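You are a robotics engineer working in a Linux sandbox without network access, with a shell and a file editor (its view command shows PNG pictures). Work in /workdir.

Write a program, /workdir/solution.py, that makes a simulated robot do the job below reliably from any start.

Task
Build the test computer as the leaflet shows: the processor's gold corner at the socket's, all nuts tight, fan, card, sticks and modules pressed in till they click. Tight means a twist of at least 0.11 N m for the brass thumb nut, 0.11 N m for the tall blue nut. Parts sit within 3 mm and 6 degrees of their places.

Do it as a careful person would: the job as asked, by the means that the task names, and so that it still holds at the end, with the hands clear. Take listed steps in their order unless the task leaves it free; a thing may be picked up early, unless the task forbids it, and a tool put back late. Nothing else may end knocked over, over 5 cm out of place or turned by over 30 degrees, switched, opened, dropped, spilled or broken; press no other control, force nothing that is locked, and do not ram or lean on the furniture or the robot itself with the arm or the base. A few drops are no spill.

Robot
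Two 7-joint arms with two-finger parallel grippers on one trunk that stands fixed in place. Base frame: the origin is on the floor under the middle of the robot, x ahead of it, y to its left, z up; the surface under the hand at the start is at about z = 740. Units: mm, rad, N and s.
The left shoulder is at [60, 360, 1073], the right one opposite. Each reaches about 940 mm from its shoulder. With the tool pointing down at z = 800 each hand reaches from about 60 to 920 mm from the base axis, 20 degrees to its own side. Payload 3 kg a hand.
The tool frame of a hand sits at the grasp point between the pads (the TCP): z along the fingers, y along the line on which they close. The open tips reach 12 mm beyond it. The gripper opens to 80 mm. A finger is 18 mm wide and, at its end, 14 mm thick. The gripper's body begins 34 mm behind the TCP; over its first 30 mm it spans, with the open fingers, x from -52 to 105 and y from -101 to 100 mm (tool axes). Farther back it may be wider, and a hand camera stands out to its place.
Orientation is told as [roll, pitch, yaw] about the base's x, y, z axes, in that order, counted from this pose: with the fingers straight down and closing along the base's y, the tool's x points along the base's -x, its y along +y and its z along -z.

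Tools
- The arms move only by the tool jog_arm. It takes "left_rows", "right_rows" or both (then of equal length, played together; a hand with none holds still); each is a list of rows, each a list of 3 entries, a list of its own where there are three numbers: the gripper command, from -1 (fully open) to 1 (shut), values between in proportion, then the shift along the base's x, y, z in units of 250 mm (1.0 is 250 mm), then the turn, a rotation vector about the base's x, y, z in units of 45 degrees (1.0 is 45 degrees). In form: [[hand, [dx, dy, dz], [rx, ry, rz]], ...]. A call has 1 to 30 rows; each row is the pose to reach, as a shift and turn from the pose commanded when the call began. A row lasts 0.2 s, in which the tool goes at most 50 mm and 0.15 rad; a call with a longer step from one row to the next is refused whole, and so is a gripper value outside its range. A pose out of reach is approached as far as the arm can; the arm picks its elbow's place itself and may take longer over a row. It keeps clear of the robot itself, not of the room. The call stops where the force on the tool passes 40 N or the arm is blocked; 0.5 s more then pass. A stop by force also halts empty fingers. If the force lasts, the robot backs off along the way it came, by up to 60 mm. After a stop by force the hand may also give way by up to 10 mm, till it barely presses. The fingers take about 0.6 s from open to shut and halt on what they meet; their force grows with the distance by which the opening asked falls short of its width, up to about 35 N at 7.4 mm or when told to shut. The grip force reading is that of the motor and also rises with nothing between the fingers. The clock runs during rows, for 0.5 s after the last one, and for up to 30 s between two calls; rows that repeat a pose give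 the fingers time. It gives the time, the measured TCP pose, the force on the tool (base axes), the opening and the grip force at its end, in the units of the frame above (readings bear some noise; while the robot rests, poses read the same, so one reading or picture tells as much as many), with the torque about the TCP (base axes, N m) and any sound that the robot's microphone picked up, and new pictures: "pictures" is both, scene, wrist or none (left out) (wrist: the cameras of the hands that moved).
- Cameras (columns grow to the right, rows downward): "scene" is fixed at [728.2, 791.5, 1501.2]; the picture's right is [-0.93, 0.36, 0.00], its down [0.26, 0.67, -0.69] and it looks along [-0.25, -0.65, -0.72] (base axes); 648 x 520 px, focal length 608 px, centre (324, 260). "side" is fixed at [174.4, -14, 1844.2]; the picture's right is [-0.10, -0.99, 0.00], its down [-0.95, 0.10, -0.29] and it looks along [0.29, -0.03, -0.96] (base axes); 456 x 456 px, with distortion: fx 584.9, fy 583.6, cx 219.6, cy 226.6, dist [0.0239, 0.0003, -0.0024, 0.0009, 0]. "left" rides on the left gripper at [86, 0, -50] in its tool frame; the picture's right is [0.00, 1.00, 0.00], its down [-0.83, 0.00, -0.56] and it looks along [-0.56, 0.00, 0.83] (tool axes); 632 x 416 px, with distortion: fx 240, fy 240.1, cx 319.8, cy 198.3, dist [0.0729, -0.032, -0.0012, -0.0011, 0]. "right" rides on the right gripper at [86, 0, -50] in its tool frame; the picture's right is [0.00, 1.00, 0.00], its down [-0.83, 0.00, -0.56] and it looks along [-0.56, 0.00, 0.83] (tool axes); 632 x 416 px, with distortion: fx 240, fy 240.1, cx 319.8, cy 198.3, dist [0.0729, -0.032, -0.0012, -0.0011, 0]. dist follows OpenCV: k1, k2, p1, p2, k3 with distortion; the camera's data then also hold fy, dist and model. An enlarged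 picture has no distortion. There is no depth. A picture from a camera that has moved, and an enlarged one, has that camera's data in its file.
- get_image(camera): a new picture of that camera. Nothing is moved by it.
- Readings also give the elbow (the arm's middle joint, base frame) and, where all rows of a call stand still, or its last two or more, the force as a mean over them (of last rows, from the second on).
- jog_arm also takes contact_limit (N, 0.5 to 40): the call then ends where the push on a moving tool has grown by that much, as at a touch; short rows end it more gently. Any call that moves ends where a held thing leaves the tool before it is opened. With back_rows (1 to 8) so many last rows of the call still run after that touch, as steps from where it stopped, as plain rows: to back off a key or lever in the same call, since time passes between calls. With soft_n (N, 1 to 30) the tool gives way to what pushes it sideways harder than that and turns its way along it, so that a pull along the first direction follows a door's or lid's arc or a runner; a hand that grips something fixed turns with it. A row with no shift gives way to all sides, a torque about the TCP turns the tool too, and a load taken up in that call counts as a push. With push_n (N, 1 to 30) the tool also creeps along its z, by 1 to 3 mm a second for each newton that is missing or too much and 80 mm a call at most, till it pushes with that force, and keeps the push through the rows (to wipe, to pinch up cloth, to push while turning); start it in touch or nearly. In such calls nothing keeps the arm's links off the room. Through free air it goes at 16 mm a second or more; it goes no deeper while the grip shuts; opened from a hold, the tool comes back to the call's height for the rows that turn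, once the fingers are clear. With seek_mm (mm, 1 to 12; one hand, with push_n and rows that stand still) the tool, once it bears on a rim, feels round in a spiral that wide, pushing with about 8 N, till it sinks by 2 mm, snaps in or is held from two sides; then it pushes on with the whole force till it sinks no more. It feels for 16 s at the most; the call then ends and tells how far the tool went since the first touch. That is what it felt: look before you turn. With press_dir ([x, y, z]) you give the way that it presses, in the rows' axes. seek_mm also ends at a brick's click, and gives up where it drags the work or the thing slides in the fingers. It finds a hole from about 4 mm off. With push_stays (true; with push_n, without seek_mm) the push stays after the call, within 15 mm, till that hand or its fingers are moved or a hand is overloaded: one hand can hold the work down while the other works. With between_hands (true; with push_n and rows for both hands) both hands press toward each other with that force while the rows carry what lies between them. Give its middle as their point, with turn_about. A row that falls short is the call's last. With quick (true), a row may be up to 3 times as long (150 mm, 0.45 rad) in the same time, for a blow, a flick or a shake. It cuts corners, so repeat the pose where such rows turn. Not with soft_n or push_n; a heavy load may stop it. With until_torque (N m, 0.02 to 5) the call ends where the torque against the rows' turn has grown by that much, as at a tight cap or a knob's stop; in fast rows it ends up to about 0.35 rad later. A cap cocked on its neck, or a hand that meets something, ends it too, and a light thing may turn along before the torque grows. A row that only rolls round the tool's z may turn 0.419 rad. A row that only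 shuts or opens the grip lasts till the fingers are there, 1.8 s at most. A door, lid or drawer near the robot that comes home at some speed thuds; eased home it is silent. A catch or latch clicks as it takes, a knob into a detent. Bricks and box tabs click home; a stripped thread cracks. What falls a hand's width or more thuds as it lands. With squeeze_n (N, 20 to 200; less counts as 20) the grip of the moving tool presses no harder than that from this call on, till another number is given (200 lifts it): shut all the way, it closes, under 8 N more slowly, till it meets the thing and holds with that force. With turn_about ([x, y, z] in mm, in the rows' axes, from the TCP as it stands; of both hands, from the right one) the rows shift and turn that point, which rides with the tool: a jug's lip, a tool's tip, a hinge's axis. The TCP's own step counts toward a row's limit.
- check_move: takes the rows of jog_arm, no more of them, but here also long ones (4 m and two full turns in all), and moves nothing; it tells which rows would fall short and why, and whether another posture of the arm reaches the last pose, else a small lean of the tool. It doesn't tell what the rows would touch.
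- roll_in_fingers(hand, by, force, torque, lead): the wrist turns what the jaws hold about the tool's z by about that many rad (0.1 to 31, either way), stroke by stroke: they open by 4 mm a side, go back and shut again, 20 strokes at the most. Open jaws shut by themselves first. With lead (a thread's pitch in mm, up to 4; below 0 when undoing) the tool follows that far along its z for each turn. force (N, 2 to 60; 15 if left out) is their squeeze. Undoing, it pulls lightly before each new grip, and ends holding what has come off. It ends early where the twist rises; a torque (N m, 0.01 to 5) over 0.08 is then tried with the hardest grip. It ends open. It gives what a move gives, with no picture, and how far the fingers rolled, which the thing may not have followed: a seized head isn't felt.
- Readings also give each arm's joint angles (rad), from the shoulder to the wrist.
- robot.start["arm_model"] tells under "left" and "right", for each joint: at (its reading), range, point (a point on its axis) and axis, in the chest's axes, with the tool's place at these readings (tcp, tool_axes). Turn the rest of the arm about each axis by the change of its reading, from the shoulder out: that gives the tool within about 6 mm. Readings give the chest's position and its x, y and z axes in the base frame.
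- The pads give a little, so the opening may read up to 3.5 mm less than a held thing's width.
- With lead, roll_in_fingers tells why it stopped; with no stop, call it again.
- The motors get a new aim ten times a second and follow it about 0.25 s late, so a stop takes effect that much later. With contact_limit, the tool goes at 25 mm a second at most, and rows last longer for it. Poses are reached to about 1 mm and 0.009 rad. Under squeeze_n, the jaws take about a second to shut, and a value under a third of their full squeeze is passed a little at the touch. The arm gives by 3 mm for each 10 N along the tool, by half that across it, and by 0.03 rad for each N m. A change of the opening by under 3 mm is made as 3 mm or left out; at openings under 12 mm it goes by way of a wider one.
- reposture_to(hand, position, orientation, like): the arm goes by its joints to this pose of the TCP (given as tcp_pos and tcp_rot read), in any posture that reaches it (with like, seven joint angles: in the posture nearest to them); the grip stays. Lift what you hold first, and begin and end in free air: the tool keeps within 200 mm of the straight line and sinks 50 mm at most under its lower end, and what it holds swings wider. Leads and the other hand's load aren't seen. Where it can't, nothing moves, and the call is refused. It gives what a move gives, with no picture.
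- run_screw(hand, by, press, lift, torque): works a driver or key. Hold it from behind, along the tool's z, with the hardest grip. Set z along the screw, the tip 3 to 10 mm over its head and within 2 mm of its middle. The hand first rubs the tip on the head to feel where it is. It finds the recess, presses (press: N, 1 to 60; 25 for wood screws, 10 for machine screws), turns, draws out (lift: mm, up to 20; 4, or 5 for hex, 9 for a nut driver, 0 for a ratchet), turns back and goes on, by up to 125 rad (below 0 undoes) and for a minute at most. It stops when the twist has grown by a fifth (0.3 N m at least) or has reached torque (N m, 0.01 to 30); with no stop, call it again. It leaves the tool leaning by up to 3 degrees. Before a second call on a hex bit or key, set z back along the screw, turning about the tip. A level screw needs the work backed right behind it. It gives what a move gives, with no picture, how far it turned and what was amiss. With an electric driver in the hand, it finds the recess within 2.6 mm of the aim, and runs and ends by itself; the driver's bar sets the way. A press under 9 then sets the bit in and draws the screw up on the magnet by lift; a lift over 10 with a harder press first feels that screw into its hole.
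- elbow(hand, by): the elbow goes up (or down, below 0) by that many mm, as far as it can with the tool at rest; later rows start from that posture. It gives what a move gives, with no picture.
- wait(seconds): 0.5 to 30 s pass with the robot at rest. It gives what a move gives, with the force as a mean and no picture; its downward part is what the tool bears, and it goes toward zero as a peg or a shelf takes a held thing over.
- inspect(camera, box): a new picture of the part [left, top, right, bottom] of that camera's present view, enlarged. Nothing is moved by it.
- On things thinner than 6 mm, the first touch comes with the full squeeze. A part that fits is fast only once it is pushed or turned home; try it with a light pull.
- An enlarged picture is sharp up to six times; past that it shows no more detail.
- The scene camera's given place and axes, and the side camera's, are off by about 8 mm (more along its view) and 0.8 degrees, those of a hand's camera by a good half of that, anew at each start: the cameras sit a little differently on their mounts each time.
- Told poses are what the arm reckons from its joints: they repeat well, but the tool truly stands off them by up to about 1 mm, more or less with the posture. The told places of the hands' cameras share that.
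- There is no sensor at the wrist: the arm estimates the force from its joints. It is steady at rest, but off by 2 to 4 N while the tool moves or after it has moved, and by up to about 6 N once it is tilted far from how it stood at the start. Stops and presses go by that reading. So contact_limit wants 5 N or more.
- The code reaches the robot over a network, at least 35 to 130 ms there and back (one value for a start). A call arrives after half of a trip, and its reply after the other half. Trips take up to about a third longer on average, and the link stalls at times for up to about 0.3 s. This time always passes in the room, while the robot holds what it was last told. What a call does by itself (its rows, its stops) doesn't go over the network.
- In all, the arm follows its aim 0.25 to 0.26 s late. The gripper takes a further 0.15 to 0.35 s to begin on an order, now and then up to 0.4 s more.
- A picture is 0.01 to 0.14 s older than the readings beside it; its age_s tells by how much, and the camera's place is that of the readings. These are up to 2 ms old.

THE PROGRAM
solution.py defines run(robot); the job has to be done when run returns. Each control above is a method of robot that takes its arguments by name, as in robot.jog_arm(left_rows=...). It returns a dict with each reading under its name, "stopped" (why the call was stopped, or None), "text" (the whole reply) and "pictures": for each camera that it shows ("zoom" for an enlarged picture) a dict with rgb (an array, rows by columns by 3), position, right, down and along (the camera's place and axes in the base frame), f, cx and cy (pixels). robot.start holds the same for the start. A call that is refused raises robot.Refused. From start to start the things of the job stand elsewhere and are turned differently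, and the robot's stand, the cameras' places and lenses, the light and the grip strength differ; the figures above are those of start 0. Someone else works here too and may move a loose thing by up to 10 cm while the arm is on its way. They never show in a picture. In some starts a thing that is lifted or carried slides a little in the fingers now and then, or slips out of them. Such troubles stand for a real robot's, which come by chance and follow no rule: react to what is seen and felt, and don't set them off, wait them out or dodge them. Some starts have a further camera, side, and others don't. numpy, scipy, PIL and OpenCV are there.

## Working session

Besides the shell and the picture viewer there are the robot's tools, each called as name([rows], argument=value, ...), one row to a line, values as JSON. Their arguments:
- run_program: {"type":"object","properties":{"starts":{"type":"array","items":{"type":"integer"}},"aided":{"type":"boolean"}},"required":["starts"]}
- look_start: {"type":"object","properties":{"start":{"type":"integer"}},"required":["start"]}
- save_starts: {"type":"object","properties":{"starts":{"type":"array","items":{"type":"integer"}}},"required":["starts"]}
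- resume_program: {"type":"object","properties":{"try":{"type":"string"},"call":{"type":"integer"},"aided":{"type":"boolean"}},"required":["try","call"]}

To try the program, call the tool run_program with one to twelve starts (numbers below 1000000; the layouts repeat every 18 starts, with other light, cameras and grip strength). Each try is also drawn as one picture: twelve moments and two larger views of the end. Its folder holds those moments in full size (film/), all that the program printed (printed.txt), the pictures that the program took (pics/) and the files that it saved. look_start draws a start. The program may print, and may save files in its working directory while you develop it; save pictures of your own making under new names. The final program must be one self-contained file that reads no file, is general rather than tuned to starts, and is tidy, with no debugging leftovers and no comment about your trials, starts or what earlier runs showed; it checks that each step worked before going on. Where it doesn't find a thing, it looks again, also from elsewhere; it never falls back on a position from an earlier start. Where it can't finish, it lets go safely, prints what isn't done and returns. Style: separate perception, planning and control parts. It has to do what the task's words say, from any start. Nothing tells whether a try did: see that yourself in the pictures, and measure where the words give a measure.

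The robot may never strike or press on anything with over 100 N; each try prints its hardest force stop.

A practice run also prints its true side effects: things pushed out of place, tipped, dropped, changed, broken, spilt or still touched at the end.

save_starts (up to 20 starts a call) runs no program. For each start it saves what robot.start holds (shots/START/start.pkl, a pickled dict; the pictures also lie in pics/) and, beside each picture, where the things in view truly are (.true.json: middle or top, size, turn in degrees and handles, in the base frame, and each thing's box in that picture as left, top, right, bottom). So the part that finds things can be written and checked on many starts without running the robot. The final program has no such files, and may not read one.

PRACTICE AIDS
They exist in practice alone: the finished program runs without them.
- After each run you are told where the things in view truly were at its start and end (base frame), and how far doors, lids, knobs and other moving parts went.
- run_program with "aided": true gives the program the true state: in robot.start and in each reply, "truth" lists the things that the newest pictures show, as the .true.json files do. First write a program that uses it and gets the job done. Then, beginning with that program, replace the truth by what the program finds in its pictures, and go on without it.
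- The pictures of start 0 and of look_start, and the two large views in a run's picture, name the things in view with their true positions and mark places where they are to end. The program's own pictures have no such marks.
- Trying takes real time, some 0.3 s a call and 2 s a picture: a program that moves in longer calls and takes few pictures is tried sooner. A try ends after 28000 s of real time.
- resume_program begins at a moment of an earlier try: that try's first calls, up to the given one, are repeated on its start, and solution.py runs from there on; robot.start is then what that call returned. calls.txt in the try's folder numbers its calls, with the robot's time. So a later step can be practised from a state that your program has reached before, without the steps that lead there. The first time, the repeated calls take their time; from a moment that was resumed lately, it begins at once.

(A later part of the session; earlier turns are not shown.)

resume_program(try="011_start0", call=88, aided=true)

```text
start 0: the program crashed; ended at 107 s after 4 calls; force stops 0; side effects: none; picture: runs/012_start0/film.png
truly, at the start (base frame, mm): small mainboard middle [594.0, 414.0, 769.0], turned 40.0 degrees; orange board spacer middle [519.0, 255.0, 747.0], turned 14.0 degrees; orange board spacer middle [687.0, 189.0, 747.0], turned -91.0 degrees; orange board spacer middle [483.0, 198.0, 747.0], turned 45.0 degrees; small processor middle [573.0, -160.0, 757.0], turned -90.0 degrees; heat sink middle [474.0, -277.0, 755.0], turned -102.0 degrees; brass thumb nut middle [549.0, 182.0, 747.0], turned 173.0 degrees; brass thumb nut middle [439.0, 43.0, 747.0], turned -76.0 degrees; brass thumb nut middle [458.0, 104.0, 747.0], turned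 125.0 degrees; brass thumb nut middle [499.0, 10.0, 747.0], turned 23.0 degrees; tall blue nut middle [430.0, -81.0, 749.0], turned -16.0 degrees; tall blue nut middle [448.0, -34.0, 749.0], turned -148.0 degrees; white sink fan middle [564.0, -283.0, 752.0], turned 117.0 degrees; blue memory stick middle [717.0, -285.0, 762.0], turned -90.0 degrees; blue memory stick middle [675.0, -285.0, 762.0], turned -90.0 degrees; green network card middle [675.0, -152.0, 776.0], turned -90.0 degrees
truly, at the end (base frame, mm): small mainboard middle [630.0, 309.0, 772.0], turned -90.0 degrees; orange board spacer middle [701.0, 126.0, 775.0], turned 15.0 degrees; orange board spacer middle [700.0, -66.0, 775.0], turned -92.0 degrees; orange board spacer middle [549.0, 127.0, 775.0], turned 45.0 degrees; small processor middle [573.0, -160.0, 757.0], turned -90.0 degrees; heat sink middle [474.0, -277.0, 755.0], turned -102.0 degrees; brass thumb nut middle [549.0, 182.0, 747.0], turned 173.0 degrees; brass thumb nut middle [439.0, 43.0, 747.0], turned -76.0 degrees; brass thumb nut middle [458.0, 104.0, 747.0], turned 125.0 degrees; brass thumb nut middle [499.0, 10.0, 747.0], turned 23.0 degrees; tall blue nut middle [430.0, -81.0, 749.0], turned -16.0 degrees; tall blue nut middle [448.0, -34.0, 749.0], turned -148.0 degrees; white sink fan middle [564.0, -283.0, 752.0], turned 117.0 degrees; blue memory stick middle [717.0, -285.0, 762.0], turned -90.0 degrees; blue memory stick middle [675.0, -285.0, 762.0], turned -90.0 degrees; green network card middle [675.0, -152.0, 776.0], turned -90.0 degrees
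Traceback (most recent call last):
  File "solution.py", line 842, in run
    G=pick(L,SPACER,shift(*P[0][:2],740),0,doubt=(3,3,0,0,0,0))
                           ~^^^
IndexError: list index out of range
```

```bash
cd /workdir; grep -v '\] view' runs/012*/log.txt | sed -n '2p;15,$p' | cut -c1-300
```

```text
[4] []
```

```bash
cd /workdir && ls && ls src dev runs && wc -l src/*.py dev/*.py && cat dev/build.sh
```

```text
__pycache__
dev
mosaic.py
pics
runs
shots
solution.py
src
start0
v
dev:
ba.py
base0.py
board0.pkl
build.sh
c0.py
cal.py
cal0.pkl
e1.py
e2.py
e3.py
e4.py
e5.py
e6.py
e7.py
e8.py
f0.py
hook.py
k0.py
lib.py
m1.py
mont.py
mounts.pkl
x0.py

runs:
002_start0
003_start0
004_start0
005_start0
006_start0
006_start18
007_start22
007_start4
007_start9
008_start36
008_start37
008_start38
008_start39
008_start40
008_start41
008_start42
008_start43
008_start44
008_start45
008_start46
008_start47
009_start48
009_start49
009_start50
009_start51
009_start52
009_start53
010_start0
011_start0
012_start0

src:
00_head.py
10_geom.py
20_robot.py
22_parts.py
30_view.py
32_camera.py
40_arm.py
50_hand.py
   17 src/00_head.py
  158 src/10_geom.py
   42 src/20_robot.py
  140 src/22_parts.py
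  217 src/30_view.py
   14 src/32_camera.py
   61 src/40_arm.py
  121 src/50_hand.py
   79 dev/ba.py
   63 dev/base0.py
    6 dev/c0.py
   29 dev/cal.py
   13 dev/e1.py
   17 dev/e2.py
   31 dev/e3.py
   24 dev/e4.py
   25 dev/e5.py
   35 dev/e6.py
   30 dev/e7.py
   36 dev/e8.py
   12 dev/f0.py
   32 dev/hook.py
   15 dev/k0.py
   99 dev/lib.py
   57 dev/m1.py
   13 dev/mont.py
   33 dev/x0.py
 1419 total
#!/bin/bash
# build.sh [extra files]: solution.py = src + extras
cd /workdir; cat src/*.py "$@" | sed -e :a -e '/^\n*$/{$d;N;ba' -e '}' > solution.py; python3 -m py_compile solution.py
```

```bash
cd /workdir && cat src/00_head.py src/10_geom.py src/20_robot.py src/22_parts.py
```

```text
"""Builds the test computer of the leaflet with two arms and their hand cameras.

The file has these parts, each using only the ones before it:
geometry, the shapes of things, perception, planning, control and the job's steps.
Lengths are in mm and angles in degrees unless a name says otherwise.
"""
import itertools

import cv2
import numpy as np
from scipy.spatial.transform import Rotation


class Trouble(Exception):
    """A step did not work and cannot be mended where it was noticed."""


# ---------------------------------------------------------------------------
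# Geometry
# ---------------------------------------------------------------------------

UP = np.array([0.0, 0.0, 1.0])
DOWNWARD = np.diag([-1.0, 1.0, -1.0, 1.0])


def shift(x=0.0, y=0.0, z=0.0):
    pose = np.eye(4)
    pose[:3, 3] = x, y, z
    return pose


def turn(x=0.0, y=0.0, z=0.0):
    """The pose of a rotation vector."""
    pose = np.eye(4)
    pose[:3, :3] = Rotation.from_rotvec([x, y, z], degrees=True).as_matrix()
    return pose


def inverse(pose):
    back = np.eye(4)
    back[:3, :3] = pose[:3, :3].T
    back[:3, 3] = -pose[:3, :3].T @ pose[:3, 3]
    return back


def carry(pose, points):
    return np.asarray(points, float) @ pose[:3, :3].T + pose[:3, 3]


def placed(pose, position):
    """The same orientation at another position."""
    moved = pose.copy()
    moved[:3, 3] = position
    return moved


def turn_between(start, end):
    """The rotation vector, in the outer axes, that takes one orientation to the other."""
    return Rotation.from_matrix(end[:3, :3] @ start[:3, :3].T).as_rotvec(degrees=True)


def length(vector):
    return float(np.linalg.norm(vector))


def unit(vectors):
    vectors = np.asarray(vectors, float)
    return vectors / np.maximum(np.linalg.norm(vectors, axis=-1, keepdims=True), 1e-9)


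def wrap(angle, period=360.0):
    return (angle + period / 2) % period - period / 2


def heading(vector):
    return float(np.degrees(np.arctan2(vector[1], vector[0])))


def angle_between(first, second):
    return float(np.degrees(np.arccos(np.clip(unit(first) @ unit(second), -1, 1))))


def aligning(start, end):
    """The least rotation that takes one direction to the other."""
    return turn(*unit(np.cross(start, end)) * angle_between(start, end))


class Solid:
    """A convex prism. Without height it is a mark on a surface.

    tint names its colour; show tells which edges a camera may rely on:
    'all', 'outline', 'top' or 'none'.
    """

    def __init__(self, outline, low, high, tint=None, show='all', at=None):
        outline = np.array(outline, float)
        at = np.eye(4) if at is None else at
        ahead = np.roll(outline, -1, 0)
        if np.sum(outline[:, 0] * ahead[:, 1] - outline[:, 1] * ahead[:, 0]) < 0:
            outline = outline[::-1]
        count = len(outline)
        along = unit(np.roll(outline, -1, 0) - outline)
        normals = np.vstack([np.c_[along[:, 1], -along[:, 0], np.zeros(count)], UP, -UP])
        top = carry(at, np.c_[outline, np.full(count, high)])
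        bottom = carry(at, np.c_[outline, np.full(count, low)])
        self.tint, self.show, self.flat = tint, show, high <= low
        self.corners = np.vstack([top, bottom])
        self.middle = self.corners.mean(0)
        self.radius = np.linalg.norm(self.corners - self.middle, axis=1).max()
        self.normals = normals @ at[:3, :3].T
        self.levels = np.sum(self.normals * np.vstack([top, top[0], bottom[0]]), 1)
        side = np.arange(count)
        self.starts = np.vstack([top, bottom, bottom])
        self.ends = np.vstack([np.roll(top, -1, 0), np.roll(bottom, -1, 0), top])
        self.faces = np.c_[np.r_[side, side, side],
                           np.r_[np.full(count, count), np.full(count, count + 1), np.roll(side, 1)]]
        self.group = np.repeat([0, 1, 2], count)
        self.smooth = (self.group == 2) & (count > 12)

    def distance(self, points):
        """A lower bound of each point's distance, negative inside."""
        return (points @ self.normals.T - self.levels).max(-1)

    def hides(self, eye, points, margin):
        """Which points the solid, grown by margin, hides from the eye."""
        room = self.levels + margin - self.normals @ eye
        rate = (points - eye) @ self.normals.T
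        with np.errstate(divide='ignore', invalid='ignore'):
            crossing = room / rate
        enter = np.where(rate < 0, crossing, 0.0).max(1)
        leave = np.where(rate >= 0, crossing, 1.0).min(1)
        return enter < np.minimum(leave, 1.0)

    def edges_from(self, eye):
        """The edges to be seen from the eye: starts, ends and which are on the outline."""
        facing = self.normals @ eye > self.levels
        first, second = facing[self.faces].T
        if self.flat:
            keep = (self.group == 0) & second
            return self.starts[keep], self.ends[keep], np.ones(keep.sum(), bool)
        outline = first != second
        keep = {'all': outline | (first & second & ~self.smooth), 'outline': outline,
                'top': (self.group == 0) & second}[self.show]
        return self.starts[keep], self.ends[keep], outline[keep]


def box(xs, ys, zs, tint=None, show='all', at=None):
    outline = [(xs[0], ys[0]), (xs[1], ys[0]), (xs[1], ys[1]), (xs[0], ys[1])]
    return Solid(outline, zs[0], zs[1], tint, show, at)


def block(x, y, long, wide, zs, tint=None, show='all'):
    return box((x - long / 2, x + long / 2), (y - wide / 2, y + wide / 2), zs, tint, show)


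def rod(x, y, diameter, zs, tint=None, show='all', at=None):
    angles = np.linspace(0, 2 * np.pi, 32, endpoint=False)
    outline = np.c_[np.cos(angles), np.sin(angles)] * diameter / 2 * 1.003 + (x, y)
    return Solid(outline, zs[0], zs[1], tint, show, at)


class Seam:
    """A lone straight edge that a camera may rely on."""

    flat, show, tint = True, 'all', None

    def __init__(self, start, end):
        self.starts, self.ends = np.array([start], float), np.array([end], float)
        self.middle = (self.starts[0] + self.ends[0]) / 2
        self.radius = length(self.ends[0] - self.middle)

    def edges_from(self, eye):
        return self.starts, self.ends, np.array([False])


# ---------------------------------------------------------------------------
# Shapes: the hand
# ---------------------------------------------------------------------------

TABLE = 740.0
OPEN = 80.0
FINGER_TIP = 12.0
CAMERA_MOUNT = shift(86, 0, -50) @ turn(y=-34.25) @ turn(z=90)
# Outlines in (y, z) become prisms along x in this frame.
ALONG_X = np.array([[0, 0, 1, 0], [1, 0, 0, 0], [0, 1, 0, 0], [0, 0, 0, 1.0]])
# Outlines in (z, x) become prisms along y in this frame.
ALONG_Y = np.array([[0, 1, 0, 0], [0, 0, 1, 0], [1, 0, 0, 0], [0, 0, 0, 1.0]])

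# Crisp edges of one finger, with y counted outward from its pad's face.
FINGER_SEAMS = [((7, 1.5, 11), (7, 12.5, 11)), ((9, 9.42, -4.6), (9, 9.42, 6.4)),
                ((9, 14.32, -4.6), (9, 14.32, 6.4)), ((-9, 0.7, -5.54), (-9, 7, -5.54)),
                ((8, 8.02, -6.19), (-8, 8.02, -6.19)), ((9.04, 15.64, -6.15), (9.93, 21.72, -16.65)),
                ((-8.83, 7.97, -6.15), (-9.9, 15.19, -18.65)), ((-9, 0.12, -5.1), (-9, 0.12, 0.4))]
PAD_OUTLINE = [(-6, -9), (7.5, -9), (11, -7), (12, -4), (12, 4), (11, 7), (7.5, 9), (-6, 9)]
SHANK_OUTLINE = [(8, -6), (15.6, -6), (27, -25), (27, -35), (14, -35)]
HAND_BODY = [box((-22, 22), (-102, 102), (-100, -34)), box((-53, -20), (-20, 20), (-90, -42)),
             box((68, 110), (-18, 18), (-82, -38)), box((20, 75), (-8, 8), (-100, -60)),
             rod(0, 0, 110, (-210, -95))]


def finger_seams(width):
    return [Seam(*[(x, side * (y + width / 2), z) for x, y, z in seam]) for seam in FINGER_SEAMS for side in (-1, 1)]


def finger_solids(width):
    solids = []
    for side in (-1, 1):
        solids.append(Solid(PAD_OUTLINE, *sorted((side * width / 2, side * (width / 2 + 14.3))), at=ALONG_Y))
        solids.append(Solid([(side * (y + width / 2), z) for y, z in SHANK_OUTLINE], -10.5, 10.5, at=ALONG_X))
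    return solids


def tool_pose(position, yaw=0.0, pitch=0.0):
    """The tool pointing down, turned by yaw; a pitch brings its camera's view nearer to straight down."""
    return shift(*position) @ turn(z=yaw) @ turn(y=pitch) @ DOWNWARD


# ---------------------------------------------------------------------------
# Shapes: the parts and the bench
#
# Each part is drawn as it sits in the finished computer: x away from the frame's
# label, z up, the origin in the middle of its underside.
# ---------------------------------------------------------------------------

def chamfered(long, wide, corner):
    x, y = long / 2, wide / 2
    return [(corner - x, -y), (x - corner, -y), (x, corner - y), (x, y - corner),
            (x - corner, y), (corner - x, y), (-x, y - corner), (-x, corner - y)]


def lying(pose, solids):
    """This orientation, raised so that the solids rest on the level of the origin."""
    return shift(z=-min(carry(pose, solid.corners)[:, 2].min() for solid in solids)) @ pose


class Kind:
    """What is known of a sort of part.

    tint is the colour that gives it away and turns the yaws at which it looks and fits the same
    (None: any). Each grip gives the tool's yaw, the TCP's place and the part's width there.
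    lies are the other ways in which it may come to rest.
    """

    def __init__(self, name, solids, tint, grips, turns=(0,), lies=()):
        self.name, self.solids, self.tint, self.grips, self.turns = name, solids, tint, grips, turns
        self.bodies = [solid for solid in solids if not solid.flat]
        self.corners = np.vstack([solid.corners for solid in self.bodies])
        self.middle = (self.corners.min(0) + self.corners.max(0)) / 2
        self.radius = np.linalg.norm(self.corners - self.middle, axis=1).max()
        self.rests = [np.eye(4)] + [lying(pose @ shift(*-self.middle), self.bodies) for pose in lies]


CORNER_STUDS = [(x, y) for x in (76, -76) for y in (96, -96)]
RAIL_TOP, FRAME_STUD_TOP, SPACER_HEIGHT = 28.0, 53.5, 14.0
BOARD_TOP, SOCKET_FLOOR, BOARD_STUD_TOP = 1.6, 5.6, 31.4
SOCKET = (0, -18)
SINK_STUDS = [(0, 32), (0, -68)]
SINK_EAR_TOP, SINK_TOP = 7.5, 25.5

FRAME = Kind('frame', [block(x, 0, 19.4, 240, (8, 27.6), 'dark', 'outline') for x in (-76, 76)]
             + [block(0, y, 132.6, 19.4, (8, 27.6), 'dark', 'outline') for y in (-59.7, 59.7)]
             + [block(x, y, 11.4, 15.9, (RAIL_TOP, RAIL_TOP), 'light') for x, y in CORNER_STUDS]
             + [rod(x, y, 5, (RAIL_TOP, FRAME_STUD_TOP), None, 'outline') for x, y in CORNER_STUDS]
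             + [rod(x, y, 18, (0, 8), None, 'none') for x, y in CORNER_STUDS], 'dark', [], (0, 180))

BOARD = Kind('mainboard', [
    block(0, 0, 170, 212, (0.2, BOARD_TOP), 'light', 'outline'),
    block(74.5, -18, 20.4, 75.5, (BOARD_TOP, 28.3)),
    *[rod(x, y, size, (BOARD_TOP, BOARD_TOP)) for x, y in CORNER_STUDS for size in (6.1, 10.9)],
    *[block(x, -18, 6.9, 139, (BOARD_TOP, 8.6), 'dark', 'outline') for x in (46, -46)],
    block(0.6, 74, 61.6, 8, (BOARD_TOP, 11.5), 'dark', 'outline'),
    block(-70, 29.9, 6.9, 25.5, (BOARD_TOP, 8.6), 'dark', 'outline'),
    block(-70, -44, 15.4, 56.2, (BOARD_TOP, 12.6), 'dark', 'outline'),
    block(70, 45.9, 10.5, 18.2, (BOARD_TOP, 11.5), None, 'outline'),
    block(*SOCKET, 46, 46, (BOARD_TOP, SOCKET_FLOOR), 'dark', 'outline'),
    block(*SOCKET, 32.1, 32.1, (SOCKET_FLOOR, SOCKET_FLOOR), 'gold'),
    Solid([(-17.5, 14.6), (-32.3, 14.6), (-32.3, -0.2)], BOARD_TOP, BOARD_TOP, 'gold'),
    block(-19.9, 94, 29.9, 13.9, (BOARD_TOP, 6.4)), rod(30, 94, 19.4, (BOARD_TOP, 4.4), None, 'outline'),
    block(0, -90, 70, 20, (BOARD_TOP, 10), None, 'none'),
    *[rod(x, y, 10, (BOARD_TOP, 13.1), None, 'none') for x, y in SINK_STUDS],
    *[rod(x, y, 5, (13.1, BOARD_STUD_TOP), None, 'none') for x, y in SINK_STUDS],
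], 'light', [(yaw, (74.5, -10, 25), 20.4) for yaw in (-90, 90)])

SPACER = Kind('spacer', [rod(0, 0, 14.0, (0, SPACER_HEIGHT), 'orange', 'outline'),
                         rod(0, 0, 5.9, (SPACER_HEIGHT, SPACER_HEIGHT))],
              'orange', [(0, (0, 0, 14), 14)], None, [turn(y=90)])

BRASS_NUT = Kind('brass nut', [rod(0, 0, 13.4, (0, 3.7), 'gold', 'outline'), rod(0, 0, 18.5, (3.7, 14.8), 'gold', 'outline'),
                               rod(0, 0, 5.6, (14.8, 14.8))], 'gold', [(0, (0, 0, 15), 18.5)], None, [turn(y=90)])

BLUE_NUT = Kind('blue nut', [rod(0, 0, 13, (0, 20), 'blue', 'outline'), rod(0, 0, 18.6, (20, 31), 'blue', 'outline'),
                             rod(0, 0, 5.6, (31, 31)), rod(0, 0, 5.6, (0, 0), at=turn(x=180))],
                'blue', [(0, (0, 0, 30), 18.6)], None, [turn(y=82), turn(y=180)])

PROCESSOR = Kind('processor', [Solid([(-19.9, -19.9), (19.9, -19.9), (19.9, 19.9), (-14, 19.9), (-19.9, 14)], 0, 1.6,
                                     'green', 'outline'),
                               Solid(chamfered(33, 33, 1.7), 1.6, 4.4, 'light', 'outline'),
                               Solid([(-14.6, 14.6), (-14.6, 2.9), (-2.9, 14.6)], 4.4, 4.4, 'gold')],
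                 'green', [(yaw, (0, 0, 11), 40) for yaw in (0, 90, -90, 180)])

SINK = Kind('heat sink', [
    block(0, 0, 56.2, 58.2, (3.5, SINK_TOP), 'grey', 'outline'), block(0, 0, 18.1, 118.2, (3.5, SINK_EAR_TOP), 'grey'),
    block(0, 0, 34, 34, (0, 3.5), None, 'none'),
    *[rod(0, y, 6.1, (SINK_EAR_TOP, SINK_EAR_TOP)) for y in (-50, 50)],
    *[block(x * a, y * b, c, d, (SINK_TOP, 29), 'dark', 'outline') for x in (-1, 1) for y in (-1, 1)
      for a, b, c, d in ((26.7, 22.7, 2.3, 10.3), (22.7, 26.7, 10.3, 2.3))],
], 'grey', [(0, (0, 0, 22), 58.2), (90, (0, 0, 22), 56.2)], (0, 180))

FAN = Kind('fan', [Solid(chamfered(50, 50, 3.2), 0, 14.9, 'grey'), rod(0, 0, 46.8, (14.9, 14.9)),
                   rod(0, 0, 15.4, (14.9, 14.9), 'blue', 'none'),
                   *[rod(x, y, 4.7, (14.9, 14.9), 'dark') for x in (-20, 20) for y in (-20, 20)]],
           'grey', [(yaw, (0, 0, 16), 50) for yaw in (0, 90)], (0, 90, 180, 270))

STICK = Kind('memory stick', [
    Solid([(-63.4, 7), (63.4, 7), (63.4, 30.3), (-63.4, 30.3)], -3.3, 3.3, 'blue', 'outline', ALONG_X),
    Solid([(12, 30.3), (62.6, 30.3), (59.5, 33.4), (14.5, 33.4)], -3.3, 3.3, 'blue', 'outline', ALONG_X),
    Solid([(-28, 30.3), (-62.6, 30.3), (-59.5, 33.4), (-30.5, 33.4)], -3.3, 3.3, 'blue', 'outline', ALONG_X),
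    block(0, 0, 1.3, 133, (0, 7), 'green', 'none'),
], 'blue', [(yaw, (0, 0, 26), 6.6) for yaw in (-90, 90)], lies=[turn(y=90), turn(y=-90)])

CARD = Kind('network card', [
    box((-46, 46), (-0.8, 0.8), (12.5, 62), 'green', 'outline'), box((-16, 16), (-7, 7), (28, 58), 'light', 'outline'),
    box((26.5, 45.4), (-6, -0.8), (21, 36)), box((-28, 28), (-0.8, 0.8), (0, 12.5), None, 'none'),
], 'green', [(yaw, (0, 0, 50), 14) for yaw in (0, 180)], lies=[turn(x=90), turn(x=-90)])

RED = Kind('red module', [Solid(chamfered(8.9, 17.8, 1.8), 10, 40.1, 'red', 'outline'),
                          block(0, 0, 4.5, 12, (0, 10), None, 'none')],
           'red', [(yaw, (0, 0, 36), 17.8) for yaw in (0, 180)], lies=[turn(y=90), turn(y=-90)])

PURPLE = Kind('purple module', [Solid(chamfered(7.8, 21.8, 0.6), 7, 44.9, 'purple', 'outline'),
                                block(0, 0, 1.2, 20, (0, 7), None, 'none')],
              'purple', [(yaw, (0, 0, 42), 21.8) for yaw in (0, 180)], lies=[turn(y=90), turn(y=-90)])

YELLOW = Kind('yellow module', [block(0, 0, 13, 52, (13.5, 37.5), 'gold', 'outline'),
                                block(0, 0, 9.7, 51, (0, 9.9), 'light', 'outline'),
                                block(0, 0, 13, 52, (9.9, 13.5), 'light', 'outline'),
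                                box((20.5, 30.5), (-4.8, 4.8), (6.5, 6.5), 'dark', 'none', turn(y=-90))],
              'gold', [(yaw, (0, 0, 32), 52) for yaw in (0, 180)], lies=[turn(y=90), turn(y=-90)])

# The bench and what is fixed on it, about the middle of the parts tray.
TRAY_TOP, PEDESTAL_TOP = 5.0, 14.0
TRAY = Kind('tray', [block(0, 0, 199, 249, (0, TRAY_TOP), 'tan', 'outline')], 'tan', [], (0, 180))
BENCH_X, BENCH_Y = (-235, 305), (-300, 850)
PEDESTAL = (-61.7, 84.5)
YELLOW_HOLDER = (-12.3, -73.5)
BOARD_REST = (-4.5, 555)
HOLDERS = [block(40.3, -40.3, 10, 141, (5, 15)), block(82.3, -40.3, 10, 141, (5, 15)),
           block(40.5, 92.3, 64, 9, (5, 16)), block(-12.1, 4.6, 12, 28, (5, 16)),
           block(-67.9, -95.4, 9, 17, (5, 14)), block(*YELLOW_HOLDER, 15, 56, (5, 15)),
           block(*PEDESTAL, 30, 30, (5, PEDESTAL_TOP))]
REST = [block(*BOARD_REST, 121, 150, (0, 4))] + [block(BOARD_REST[0], BOARD_REST[1] + y, 121, 16, (4, 16))
                                                 for y in (-60, 60)]
LEAFLET = Solid([(0, 107), (0, 305), (335, 305)], 64, 491, at=ALONG_Y)
WALLS = [box((BENCH_X[1], 900), (-900, 1500), (-300, 1500)), box((-900, 900), (-900, BENCH_Y[0]), (-300, 1500))]
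BENCH_TOP = box(BENCH_X, (BENCH_Y[0], 1500), (-50, 0))
```

```bash
cd /workdir && cat src/30_view.py src/32_camera.py src/40_arm.py src/50_hand.py
```

```text
# ---------------------------------------------------------------------------
# Perception: pictures and the fitting of shapes to their edges
# ---------------------------------------------------------------------------

# Hue, its tolerance and the least saturation of each colour that things have.
HUES = {'teal': (184, 16, 0.22), 'orange': (21, 11, 0.55), 'gold': (46, 13, 0.48),
        'red': (2, 12, 0.5), 'blue': (219, 14, 0.42), 'purple': (270, 24, 0.3),
        'green': (138, 24, 0.38), 'tan': (38, 12, 0.2)}


def ramp(values, start, end):
    return np.clip((values - start) / (end - start), 0, 1)


class View:
    """A picture without distortion, taken from a known place."""

    def __init__(self, picture, camera, balance=(1.0, 1.0, 1.0), blockers=()):
        self.rgb = picture['rgb'].astype(np.float32) * np.float32(balance)
        self.focal = picture['f']
        self.centre = np.array([picture['cx'], picture['cy']]) - 0.5
        self.camera = camera
        self.eye = camera[:3, 3]
        self.blockers = list(blockers)
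        self._tints = {}

    def project(self, points):
        local = (np.asarray(points, float) - self.eye) @ self.camera[:3, :3]
        depth = np.maximum(local[..., 2:], 1.0)
        return local[..., :2] / depth * self.focal + self.centre

    def inside(self, pixels, border=0.0):
        size = np.array(self.rgb.shape[1::-1]) - 1
        return np.all((pixels >= border) & (pixels <= size - border), -1)

    def on_level(self, pixels, height):
        """Where the rays of these pixels meet a level plane."""
        flat = (np.asarray(pixels, float) - self.centre) / self.focal
        rays = np.concatenate([flat, np.ones_like(flat[..., :1])], -1) @ self.camera[:3, :3].T
        return self.eye + rays * (height - self.eye[2]) / np.minimum(rays[..., 2:], -1e-3)

    def hidden(self, points, margin=0.5):
        """Which points lie behind the things that stand in this view's way."""
        covered = np.zeros(len(points), bool)
        for solids, pose in self.blockers:
            back = inverse(pose)
            eye, local = carry(back, self.eye), carry(back, points)
            for solid in solids:
                if not solid.flat and solid.distance(eye) > margin:
                    covered |= solid.hides(eye, local, margin)
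        return covered

    def tint(self, name):
        """How well each pixel has the named colour, from 0 to 1."""
        if name not in self._tints:
            if 'hsv' not in self._tints:
                self._tints['hsv'] = cv2.split(cv2.cvtColor(cv2.GaussianBlur(self.rgb, (0, 0), 0.7),
                                                            cv2.COLOR_RGB2HSV))
            hue, saturation, value = self._tints['hsv']
            if name in HUES:
                middle, tolerance, least = HUES[name]
                fit = (ramp(np.abs(wrap(hue - middle)), tolerance + 4, tolerance - 4)
                       * ramp(saturation, least - 0.07, least + 0.07) * ramp(value, 14, 30))
            elif name == 'dark':
                fit = ramp(value, 130, 20)
            elif name == 'light':
                fit = ramp(value, 40, 190) * ramp(saturation, 0.45, 0.2)
            else:
                fit = ramp(saturation * value / (value + 20), 0.27, 0.13)
            self._tints[name] = fit.astype(np.float32)
        return self._tints[name]


def read(image, pixels):
    pixels = pixels.astype(np.float32)
    return cv2.remap(image, pixels[..., 0], pixels[..., 1], cv2.INTER_LINEAR, borderMode=cv2.BORDER_REPLICATE)


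def edge_points(solids, pose, view, most=500):
    """Points on a shape's visible edges: place, outward way in the picture, tint and solid."""
    eye = carry(inverse(pose), view.eye)
    shown = [(index, solid, *solid.edges_from(eye)) for index, solid in enumerate(solids) if solid.show != 'none']
    starts, ends, outline = (np.concatenate([entry[k] for entry in shown]) for k in (2, 3, 4))
    owner = np.concatenate([np.full(len(entry[2]), entry[0]) for entry in shown])
    first, last = view.project(carry(pose, starts)), view.project(carry(pose, ends))
    reach = np.r_[0, np.cumsum(np.minimum(np.linalg.norm(last - first, axis=1), 800))]
    step = max(2.5, reach[-1] / (1.6 * most))
    marks = np.arange(step / 2, reach[-1], step)
    edge = np.searchsorted(reach, marks) - 1
    share = (marks - reach[edge]) / (reach[edge + 1] - reach[edge])
    points = starts[edge] + (ends - starts)[edge] * share[:, None]
    world = carry(pose, points)
    pixels = view.project(world)
    keep = view.inside(pixels, 3) & ~view.hidden(world)
    for solid in solids:
        if not solid.flat:
            keep &= ~solid.hides(eye, points, -0.04)
    edge, points, pixels = edge[keep], points[keep], pixels[keep]
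    normals = unit((last - first)[edge] @ [[0, 1], [-1, 0]])
    middles = view.project(carry(pose, [solid.middle for solid in solids]))[owner[edge]]
    normals *= np.where(np.sum(normals * (pixels - middles), 1) < 0, -1, 1)[:, None]
    tints = np.array([solid.tint or '' for solid in solids])[owner[edge]]
    return points, normals, np.where(outline[edge], tints, ''), owner[edge]


class Evidence:
    """The picture's edge strength along the normals of a shape's edge points."""

    def __init__(self, solids, pose, view, reach, most):
        self.view = view
        self.points, self.normals, tints, self.owner = edge_points(solids, pose, view, most)
        self.pixels = view.project(carry(pose, self.points))
        self.scale = view.focal / max(length(carry(pose, self.points.mean(0)) - view.eye), 1.0) if len(tints) else 1.0
        self.step = max(0.75, reach * self.scale / 22)
        self.offsets = np.arange(-24, 25) * self.step
        self.strength = np.zeros((len(tints), len(self.offsets)), np.float32)
        if not len(tints):
            return
        lines = self.pixels[:, None] + self.normals[:, None] * self.offsets[:, None]
        across = self.normals[:, None, ::-1] * [1, -1] * 1.2 * self.step
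        image = cv2.GaussianBlur(view.rgb, (0, 0), 0.75 * self.step + 0.2)
        colours = (read(image, lines) + read(image, lines + across) + read(image, lines - across)) / 3
        self.slope = np.linalg.norm(np.gradient(colours, axis=1), axis=2) * view.inside(lines)
        contrast = self.slope / np.sqrt(colours.mean(2) + 15)
        self.strength = contrast ** 2 / (contrast ** 2 + 0.45 ** 2)
        gap = self.normals[:, None] * max(2.5, 1.5 * self.step)
        for name in set(tints) - {''}:
            own = tints == name
            change = read(view.tint(name), (lines - gap)[own]) - read(view.tint(name), (lines + gap)[own])
            self.strength[own] *= ramp(change, -0.02, 0.3)
        self.strength[tints == ''] *= 0.6
        self.best = np.where(tints == '', 0.6, 1.0)

    def moved(self, pose):
        """How far each point has gone along its normal at this pose, in pixels."""
        return np.sum((self.view.project(carry(pose, self.points)) - self.pixels) * self.normals, 1)

    def rates(self, pose, basis):
        """Pixels of travel along the normals for each unit of each free motion."""
        here = self.moved(pose)
        return np.stack([(self.moved(nudged(pose, way * 0.01)) - here) / 0.01 for way in basis], 1)

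    def nearest(self, pose, width):
        """For each point the way to the likeliest edge near it, and that edge's strength."""
        slope, rows = self.slope, np.arange(len(self.points))
        peak = np.zeros_like(slope, bool)
        peak[:, 1:-1] = (slope[:, 1:-1] >= slope[:, :-2]) & (slope[:, 1:-1] > slope[:, 2:])
        away = self.offsets - self.moved(pose)[:, None]
        merit = peak * self.strength * slope ** 0.3 * np.exp(-0.5 * (away / width) ** 2)
        index = np.clip(merit.argmax(1), 1, len(self.offsets) - 2)
        before, at, after = (slope[rows, index + k] for k in (-1, 0, 1))
        fine = np.clip(0.5 * (before - after) / np.minimum(before - 2 * at + after, -1e-6), -0.5, 0.5)
        return away[rows, index] + fine * self.step, self.strength[rows, index] * peak[rows, index]


def nudged(pose, motion):
    """The pose after a small shift and turn in its own axes."""
    return pose @ shift(*motion[:3]) @ turn(*motion[3:])


def search_pose(proofs, pose, basis):
    """The mix of free motions that brings most edge points onto edges."""
    random = np.random.default_rng(1)
    rates = np.vstack([proof.rates(pose, basis) / proof.step for proof in proofs]).astype(np.float32)
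    strength = np.vstack([proof.strength for proof in proofs])
    rows = np.arange(len(rates)) * strength.shape[1]
    seeds = np.zeros((1, len(basis)))
    for spread, blur, count in ((0.55, 1.6, 1500), (0.16, 1.1, 700), (0.05, 0.7, 400)):
        table = cv2.GaussianBlur(strength, (9, 1), blur)
        table[:, [0, -1]] = 0
        trials = seeds[random.integers(len(seeds), size=count)] + random.normal(0, spread, (count, len(basis)))
        trials = np.vstack([seeds, trials]).astype(np.float32)
        columns = np.clip(trials @ rates.T + 24.5, 0, 48).astype(np.int32)
        scores = table.ravel()[columns + rows].mean(1) - 0.004 * np.sum(trials ** 2, 1)
        seeds = trials[np.argsort(-scores)[:8]]
    return nudged(pose, seeds[0] @ basis)


def settle_pose(proofs, pose, basis, widths):
    """Robust least squares onto the nearest edges; also gives the share of edges that were met."""
    rates = np.vstack([proof.rates(pose, basis) / proof.step for proof in proofs])
    total = np.zeros(len(basis))
    for width in widths:
        found = [proof.nearest(pose, width * proof.step) for proof in proofs]
        error = np.concatenate([way / proof.step for (way, _), proof in zip(found, proofs)])
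        strength = np.concatenate([merit for _, merit in found])
        weight = strength / (1 + (error / width) ** 2) ** 2
        stiffness = rates.T @ (rates * weight[:, None]) + 25 * np.eye(len(basis))
        change = np.linalg.solve(stiffness, rates.T @ (weight * error) - 25 * total)
        total += change
        pose = nudged(pose, change @ basis)
    met = strength * np.exp(-0.5 * (error / 2.0) ** 2)
    return pose, float(met.sum() / sum(proof.best.sum() for proof in proofs))


def fit_shape(sights, pose, doubt, rounds=3, most=500):
    """Fit a shape to pictures, from a guess.

    sights pairs each view with the solids that it shows; doubt gives how far the guess may be
    off along and about the shape's own axes (0 holds it). Gives the pose and a score up to 1.
    """
    basis = np.diag(np.array(doubt, float))[np.array(doubt) > 0]
    size = max(length(solid.middle) + solid.radius for solid in sights[0][1] if solid.show != 'none')
    reach = 1.2 * max(doubt[:3]) + np.radians(max(doubt[3:])) * size * 0.8
    score = 0.0
    for stage in range(rounds):
        shrink = 0.3 ** stage
        proofs = [Evidence(solids, pose, view, reach * shrink, most) for view, solids in sights]
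        proofs = [proof for proof in proofs if len(proof.points) > 5]
        if not proofs:
            return pose, 0.0
        if stage == 0 or (stage == 1 and max(proof.step for proof in proofs) > 0.9):
            pose = search_pose(proofs, pose, basis * shrink)
        pose, score = settle_pose(proofs, pose, basis, (2.0, 1.5, 1.2, 1.0, 1.0))
    return pose, score


def fit_camera(sights):
    """The camera's pose on the hand and its white balance, from views of the grey fingers."""
    pose, _ = fit_shape(sights, np.eye(4), (10, 7, 10, 0, 0, 0), rounds=2)
    pose, score = fit_shape(sights, pose, (1.5, 1.5, 1.5, 1, 1, 1))
    pose, score = fit_shape(sights, pose, (1, 1, 1, 1, 1, 1), rounds=2)
    greys = []
    for view, seams in sights:
        spots = [seam.middle + (0, 2.4 * np.sign(seam.middle[1]), 0) for seam in seams[2:4]]
        pixels = view.project(carry(pose, spots))
        greys += list(read(cv2.blur(view.rgb, (7, 7)), pixels[None])[0][view.inside(pixels, 5)])
    grey = np.mean(greys, 0) if greys else np.ones(3)
    return inverse(pose) @ CAMERA_MOUNT, grey.mean() / grey, score


# ---------------------------------------------------------------------------
# Planning: the arm's joints and the tool's way
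# ---------------------------------------------------------------------------

class Arm:
    """One arm's kinematics, from the model that the robot gives."""

    def __init__(self, start, side):
        model = start['arm_model'][side]
        chest = np.array(start['chest position'], float)
        self.sign = 1 if side == 'left' else -1
        self.rest = np.array(model['at'], float)
        self.limits = np.array(model['range'], float)
        self.points = np.array(model['point'], float) + chest
        self.axes = unit(model['axis'])
        self.tool = shift(*(model['tcp'] + chest))
        self.tool[:3, :3] = Rotation.from_matrix(np.array(model['tool_axes']).T).as_matrix()

    def forward(self, joints):
        """The tool's pose, and each joint's point and axis."""
        turns = Rotation.from_rotvec(self.axes * (joints - self.rest)[:, None]).as_matrix()
        rotation, offset = np.eye(3), np.zeros(3)
        points, axes = np.empty((7, 3)), np.empty((7, 3))
        for k in range(7):
            points[k], axes[k] = rotation @ self.points[k] + offset, rotation @ self.axes[k]
            rotation = rotation @ turns[k]
            offset = points[k] - rotation @ self.points[k]
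        pose = shift(*offset)
        pose[:3, :3] = rotation
        return pose @ self.tool, points, axes

    def reach(self, joints, target, rounds=3, upright=0.0):
        """The nearest joints that put the tool at the target; upright draws the elbow upward."""
        joints = np.array(joints, float)
        for _ in range(rounds):
            pose, points, axes = self.forward(joints)
            error = np.r_[(target[:3, 3] - pose[:3, 3]) / 400, np.radians(turn_between(pose, target))]
            rates = np.hstack([np.cross(axes, pose[:3, 3] - points) / 400, axes]).T
            wish = np.zeros(7)
            wish[2] = -upright * joints[2]
            step = wish + rates.T @ np.linalg.solve(rates @ rates.T + 1e-4 * np.eye(6), error - rates @ wish)
            joints += step / max(1.0, np.abs(step).max() / 0.4)
        return joints

    def yaw_and_lean(self, pose):
        """An orientation as a yaw within the wrist's range, then a lean as a rotation vector."""
        lean = aligning(-UP, pose[:3, 2])
        yaw = heading((inverse(lean) @ pose @ DOWNWARD)[:3, 0])
        middle = heading(pose[:3, 3] - 150 * pose[:3, 2] - self.points[0]) - 45 * self.sign
        return middle + wrap(yaw - middle), turn_between(np.eye(4), lean), abs(wrap(yaw - middle))

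    def way(self, start, end, step=40.0, twist=7.0):
        """Poses from start to end, in a straight line and turning the way that the wrist can."""
        (yaw, lean, _), (last_yaw, last_lean, _) = self.yaw_and_lean(start), self.yaw_and_lean(end)
        travel = end[:3, 3] - start[:3, 3]
        swing = np.hypot(last_yaw - yaw, length(last_lean - lean))
        count = max(1, int(np.ceil(max(length(travel) / step, swing / twist))))
        return [shift(*(start[:3, 3] + share * travel)) @ turn(*(lean + share * (last_lean - lean)))
                @ turn(z=yaw + share * (last_yaw - yaw)) @ DOWNWARD for share in np.arange(1, count + 1) / count]


# ---------------------------------------------------------------------------
# Control: one hand and its camera
# ---------------------------------------------------------------------------

class Link:
    """The connection to the robot, with its newest readings."""

    def __init__(self, robot):
        self.robot = robot
        self.readings = dict(robot.start)

    def call(self, control, **arguments):
        try:
            reply = getattr(self.robot, control)(**arguments)
        except self.robot.Refused as refusal:
            raise Trouble(f'{control} was refused: {refusal}') from refusal
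        self.readings.update(reply)
        return reply


def told_camera(picture):
    camera = shift(*picture['position'])
    camera[:3, :3] = Rotation.from_matrix(np.array([picture[key] for key in ('right', 'down', 'along')]).T).as_matrix()
    return camera


class Hand:
    """Moves one hand, works its fingers and takes its pictures."""

    def __init__(self, link, side):
        self.link, self.side = link, side
        self.arm = Arm(link.robot.start, side)
        self.opening = OPEN
        self.aim = self.pose
        self.mount = CAMERA_MOUNT
        self.balance = np.ones(3)
        self.lens = link.robot.start['pictures'].get(side) or link.call('get_image', camera=side)['pictures'][side]

    def reading(self, name):
        return np.array(self.link.readings[f'{self.side}_{name}'], float)

    @property
    def pose(self):
        pose = shift(*self.reading('tcp_pos'))
        pose[:3, :3] = Rotation.from_euler('xyz', self.reading('tcp_rot')).as_matrix()
        return pose @ DOWNWARD

    @property
    def position(self):
        return self.reading('tcp_pos')

    @property
    def width(self):
        return float(self.reading('grip_width'))

    @property
    def joints(self):
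        return self.reading('joint angles')

    def jog(self, poses, **options):
        """Pass through these poses in one call, and keep track of what the arm now aims at."""
        grip = float(np.clip(1 - self.opening / 40, -1, 1))
        rows = [[grip, ((pose[:3, 3] - self.aim[:3, 3]) / 250).tolist(), (turn_between(self.aim, pose) / 45).tolist()]
                for pose in poses]
        reply = self.link.call('jog_arm', **{f'{self.side}_rows': rows}, pictures='none', **options)
        wanted, miss = poses[-1], self.position - poses[-1][:3, 3]
        yielded = reply['stopped'] or {'push_n', 'soft_n'} & set(options)
        if yielded or length(miss) > 3:
            self.aim = self.pose
        else:
            self.aim = placed(turn(*0.25 * turn_between(wanted, self.pose)) @ wanted, wanted[:3, 3] + 0.25 * miss)
        return reply

    def go(self, *targets, step=40.0, **options):
        """Move straight from one target to the next; gives the last reply."""
        stops = [self.aim, *targets]
        poses = [pose for start, end in zip(stops, stops[1:]) for pose in self.arm.way(start, end, step)]
        while True:
            reply = self.jog(poses[:28], **options)
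            if reply['stopped'] or len(poses) <= 28:
                return reply
            poses = self.arm.way(self.aim, poses[28], step) + poses[29:]

    def set_fingers(self, opening, **options):
        self.opening = float(np.clip(opening, 0, OPEN))
        return self.jog([self.aim] * 3, **options)

    def snap(self, points=None):
        """A picture enlarged about these points, or else the camera's whole view."""
        rows, columns = self.lens['rgb'].shape[:2]
        frame = np.array([0, 0, columns, rows])
        if points is not None:
            pixels = View(self.lens, self.pose @ self.mount).project(points)
            low, high = np.clip(pixels.min(0), 0, frame[2:]), np.clip(pixels.max(0), 0, frame[2:])
            half = frame[2:] / 2 * np.clip(((high - low) / frame[2:]).max(), 1 / 6, 1)
            middle = np.clip((low + high) / 2, half, frame[2:] - half)
            frame = np.r_[middle - half, middle + half]
        reply = self.link.call('inspect', camera=self.side, box=[int(round(value)) for value in frame])
        return reply['pictures']['zoom']

    def view(self, points=None, load=None):
        """A view in the base frame; load is what the hand holds, as solids and their pose in the tool."""
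        blockers = [(finger_solids(self.width) + HAND_BODY[:1], self.pose)]
        if load:
            blockers.append((load[0], self.pose @ load[1]))
        return View(self.snap(points), self.pose @ self.mount, self.balance, blockers)

    def calibrate(self):
        """Find where the camera sits on the hand, from pictures of the fingers."""
        sights = []
        for opening, sides in ((14, (0,)), (OPEN, (-1, 1))):
            self.set_fingers(opening)
            self.link.call('wait', seconds=0.5)
            for side in sides:
                middle = np.array([0, side * (self.width / 2 + 10), -4])
                picture = self.snap(carry(self.pose, middle + [(0, -42, 0), (0, 42, 0)]))
                sights.append((View(picture, CAMERA_MOUNT), finger_seams(self.width)))
        self.mount, self.balance, score = fit_camera(sights)
        return score
```

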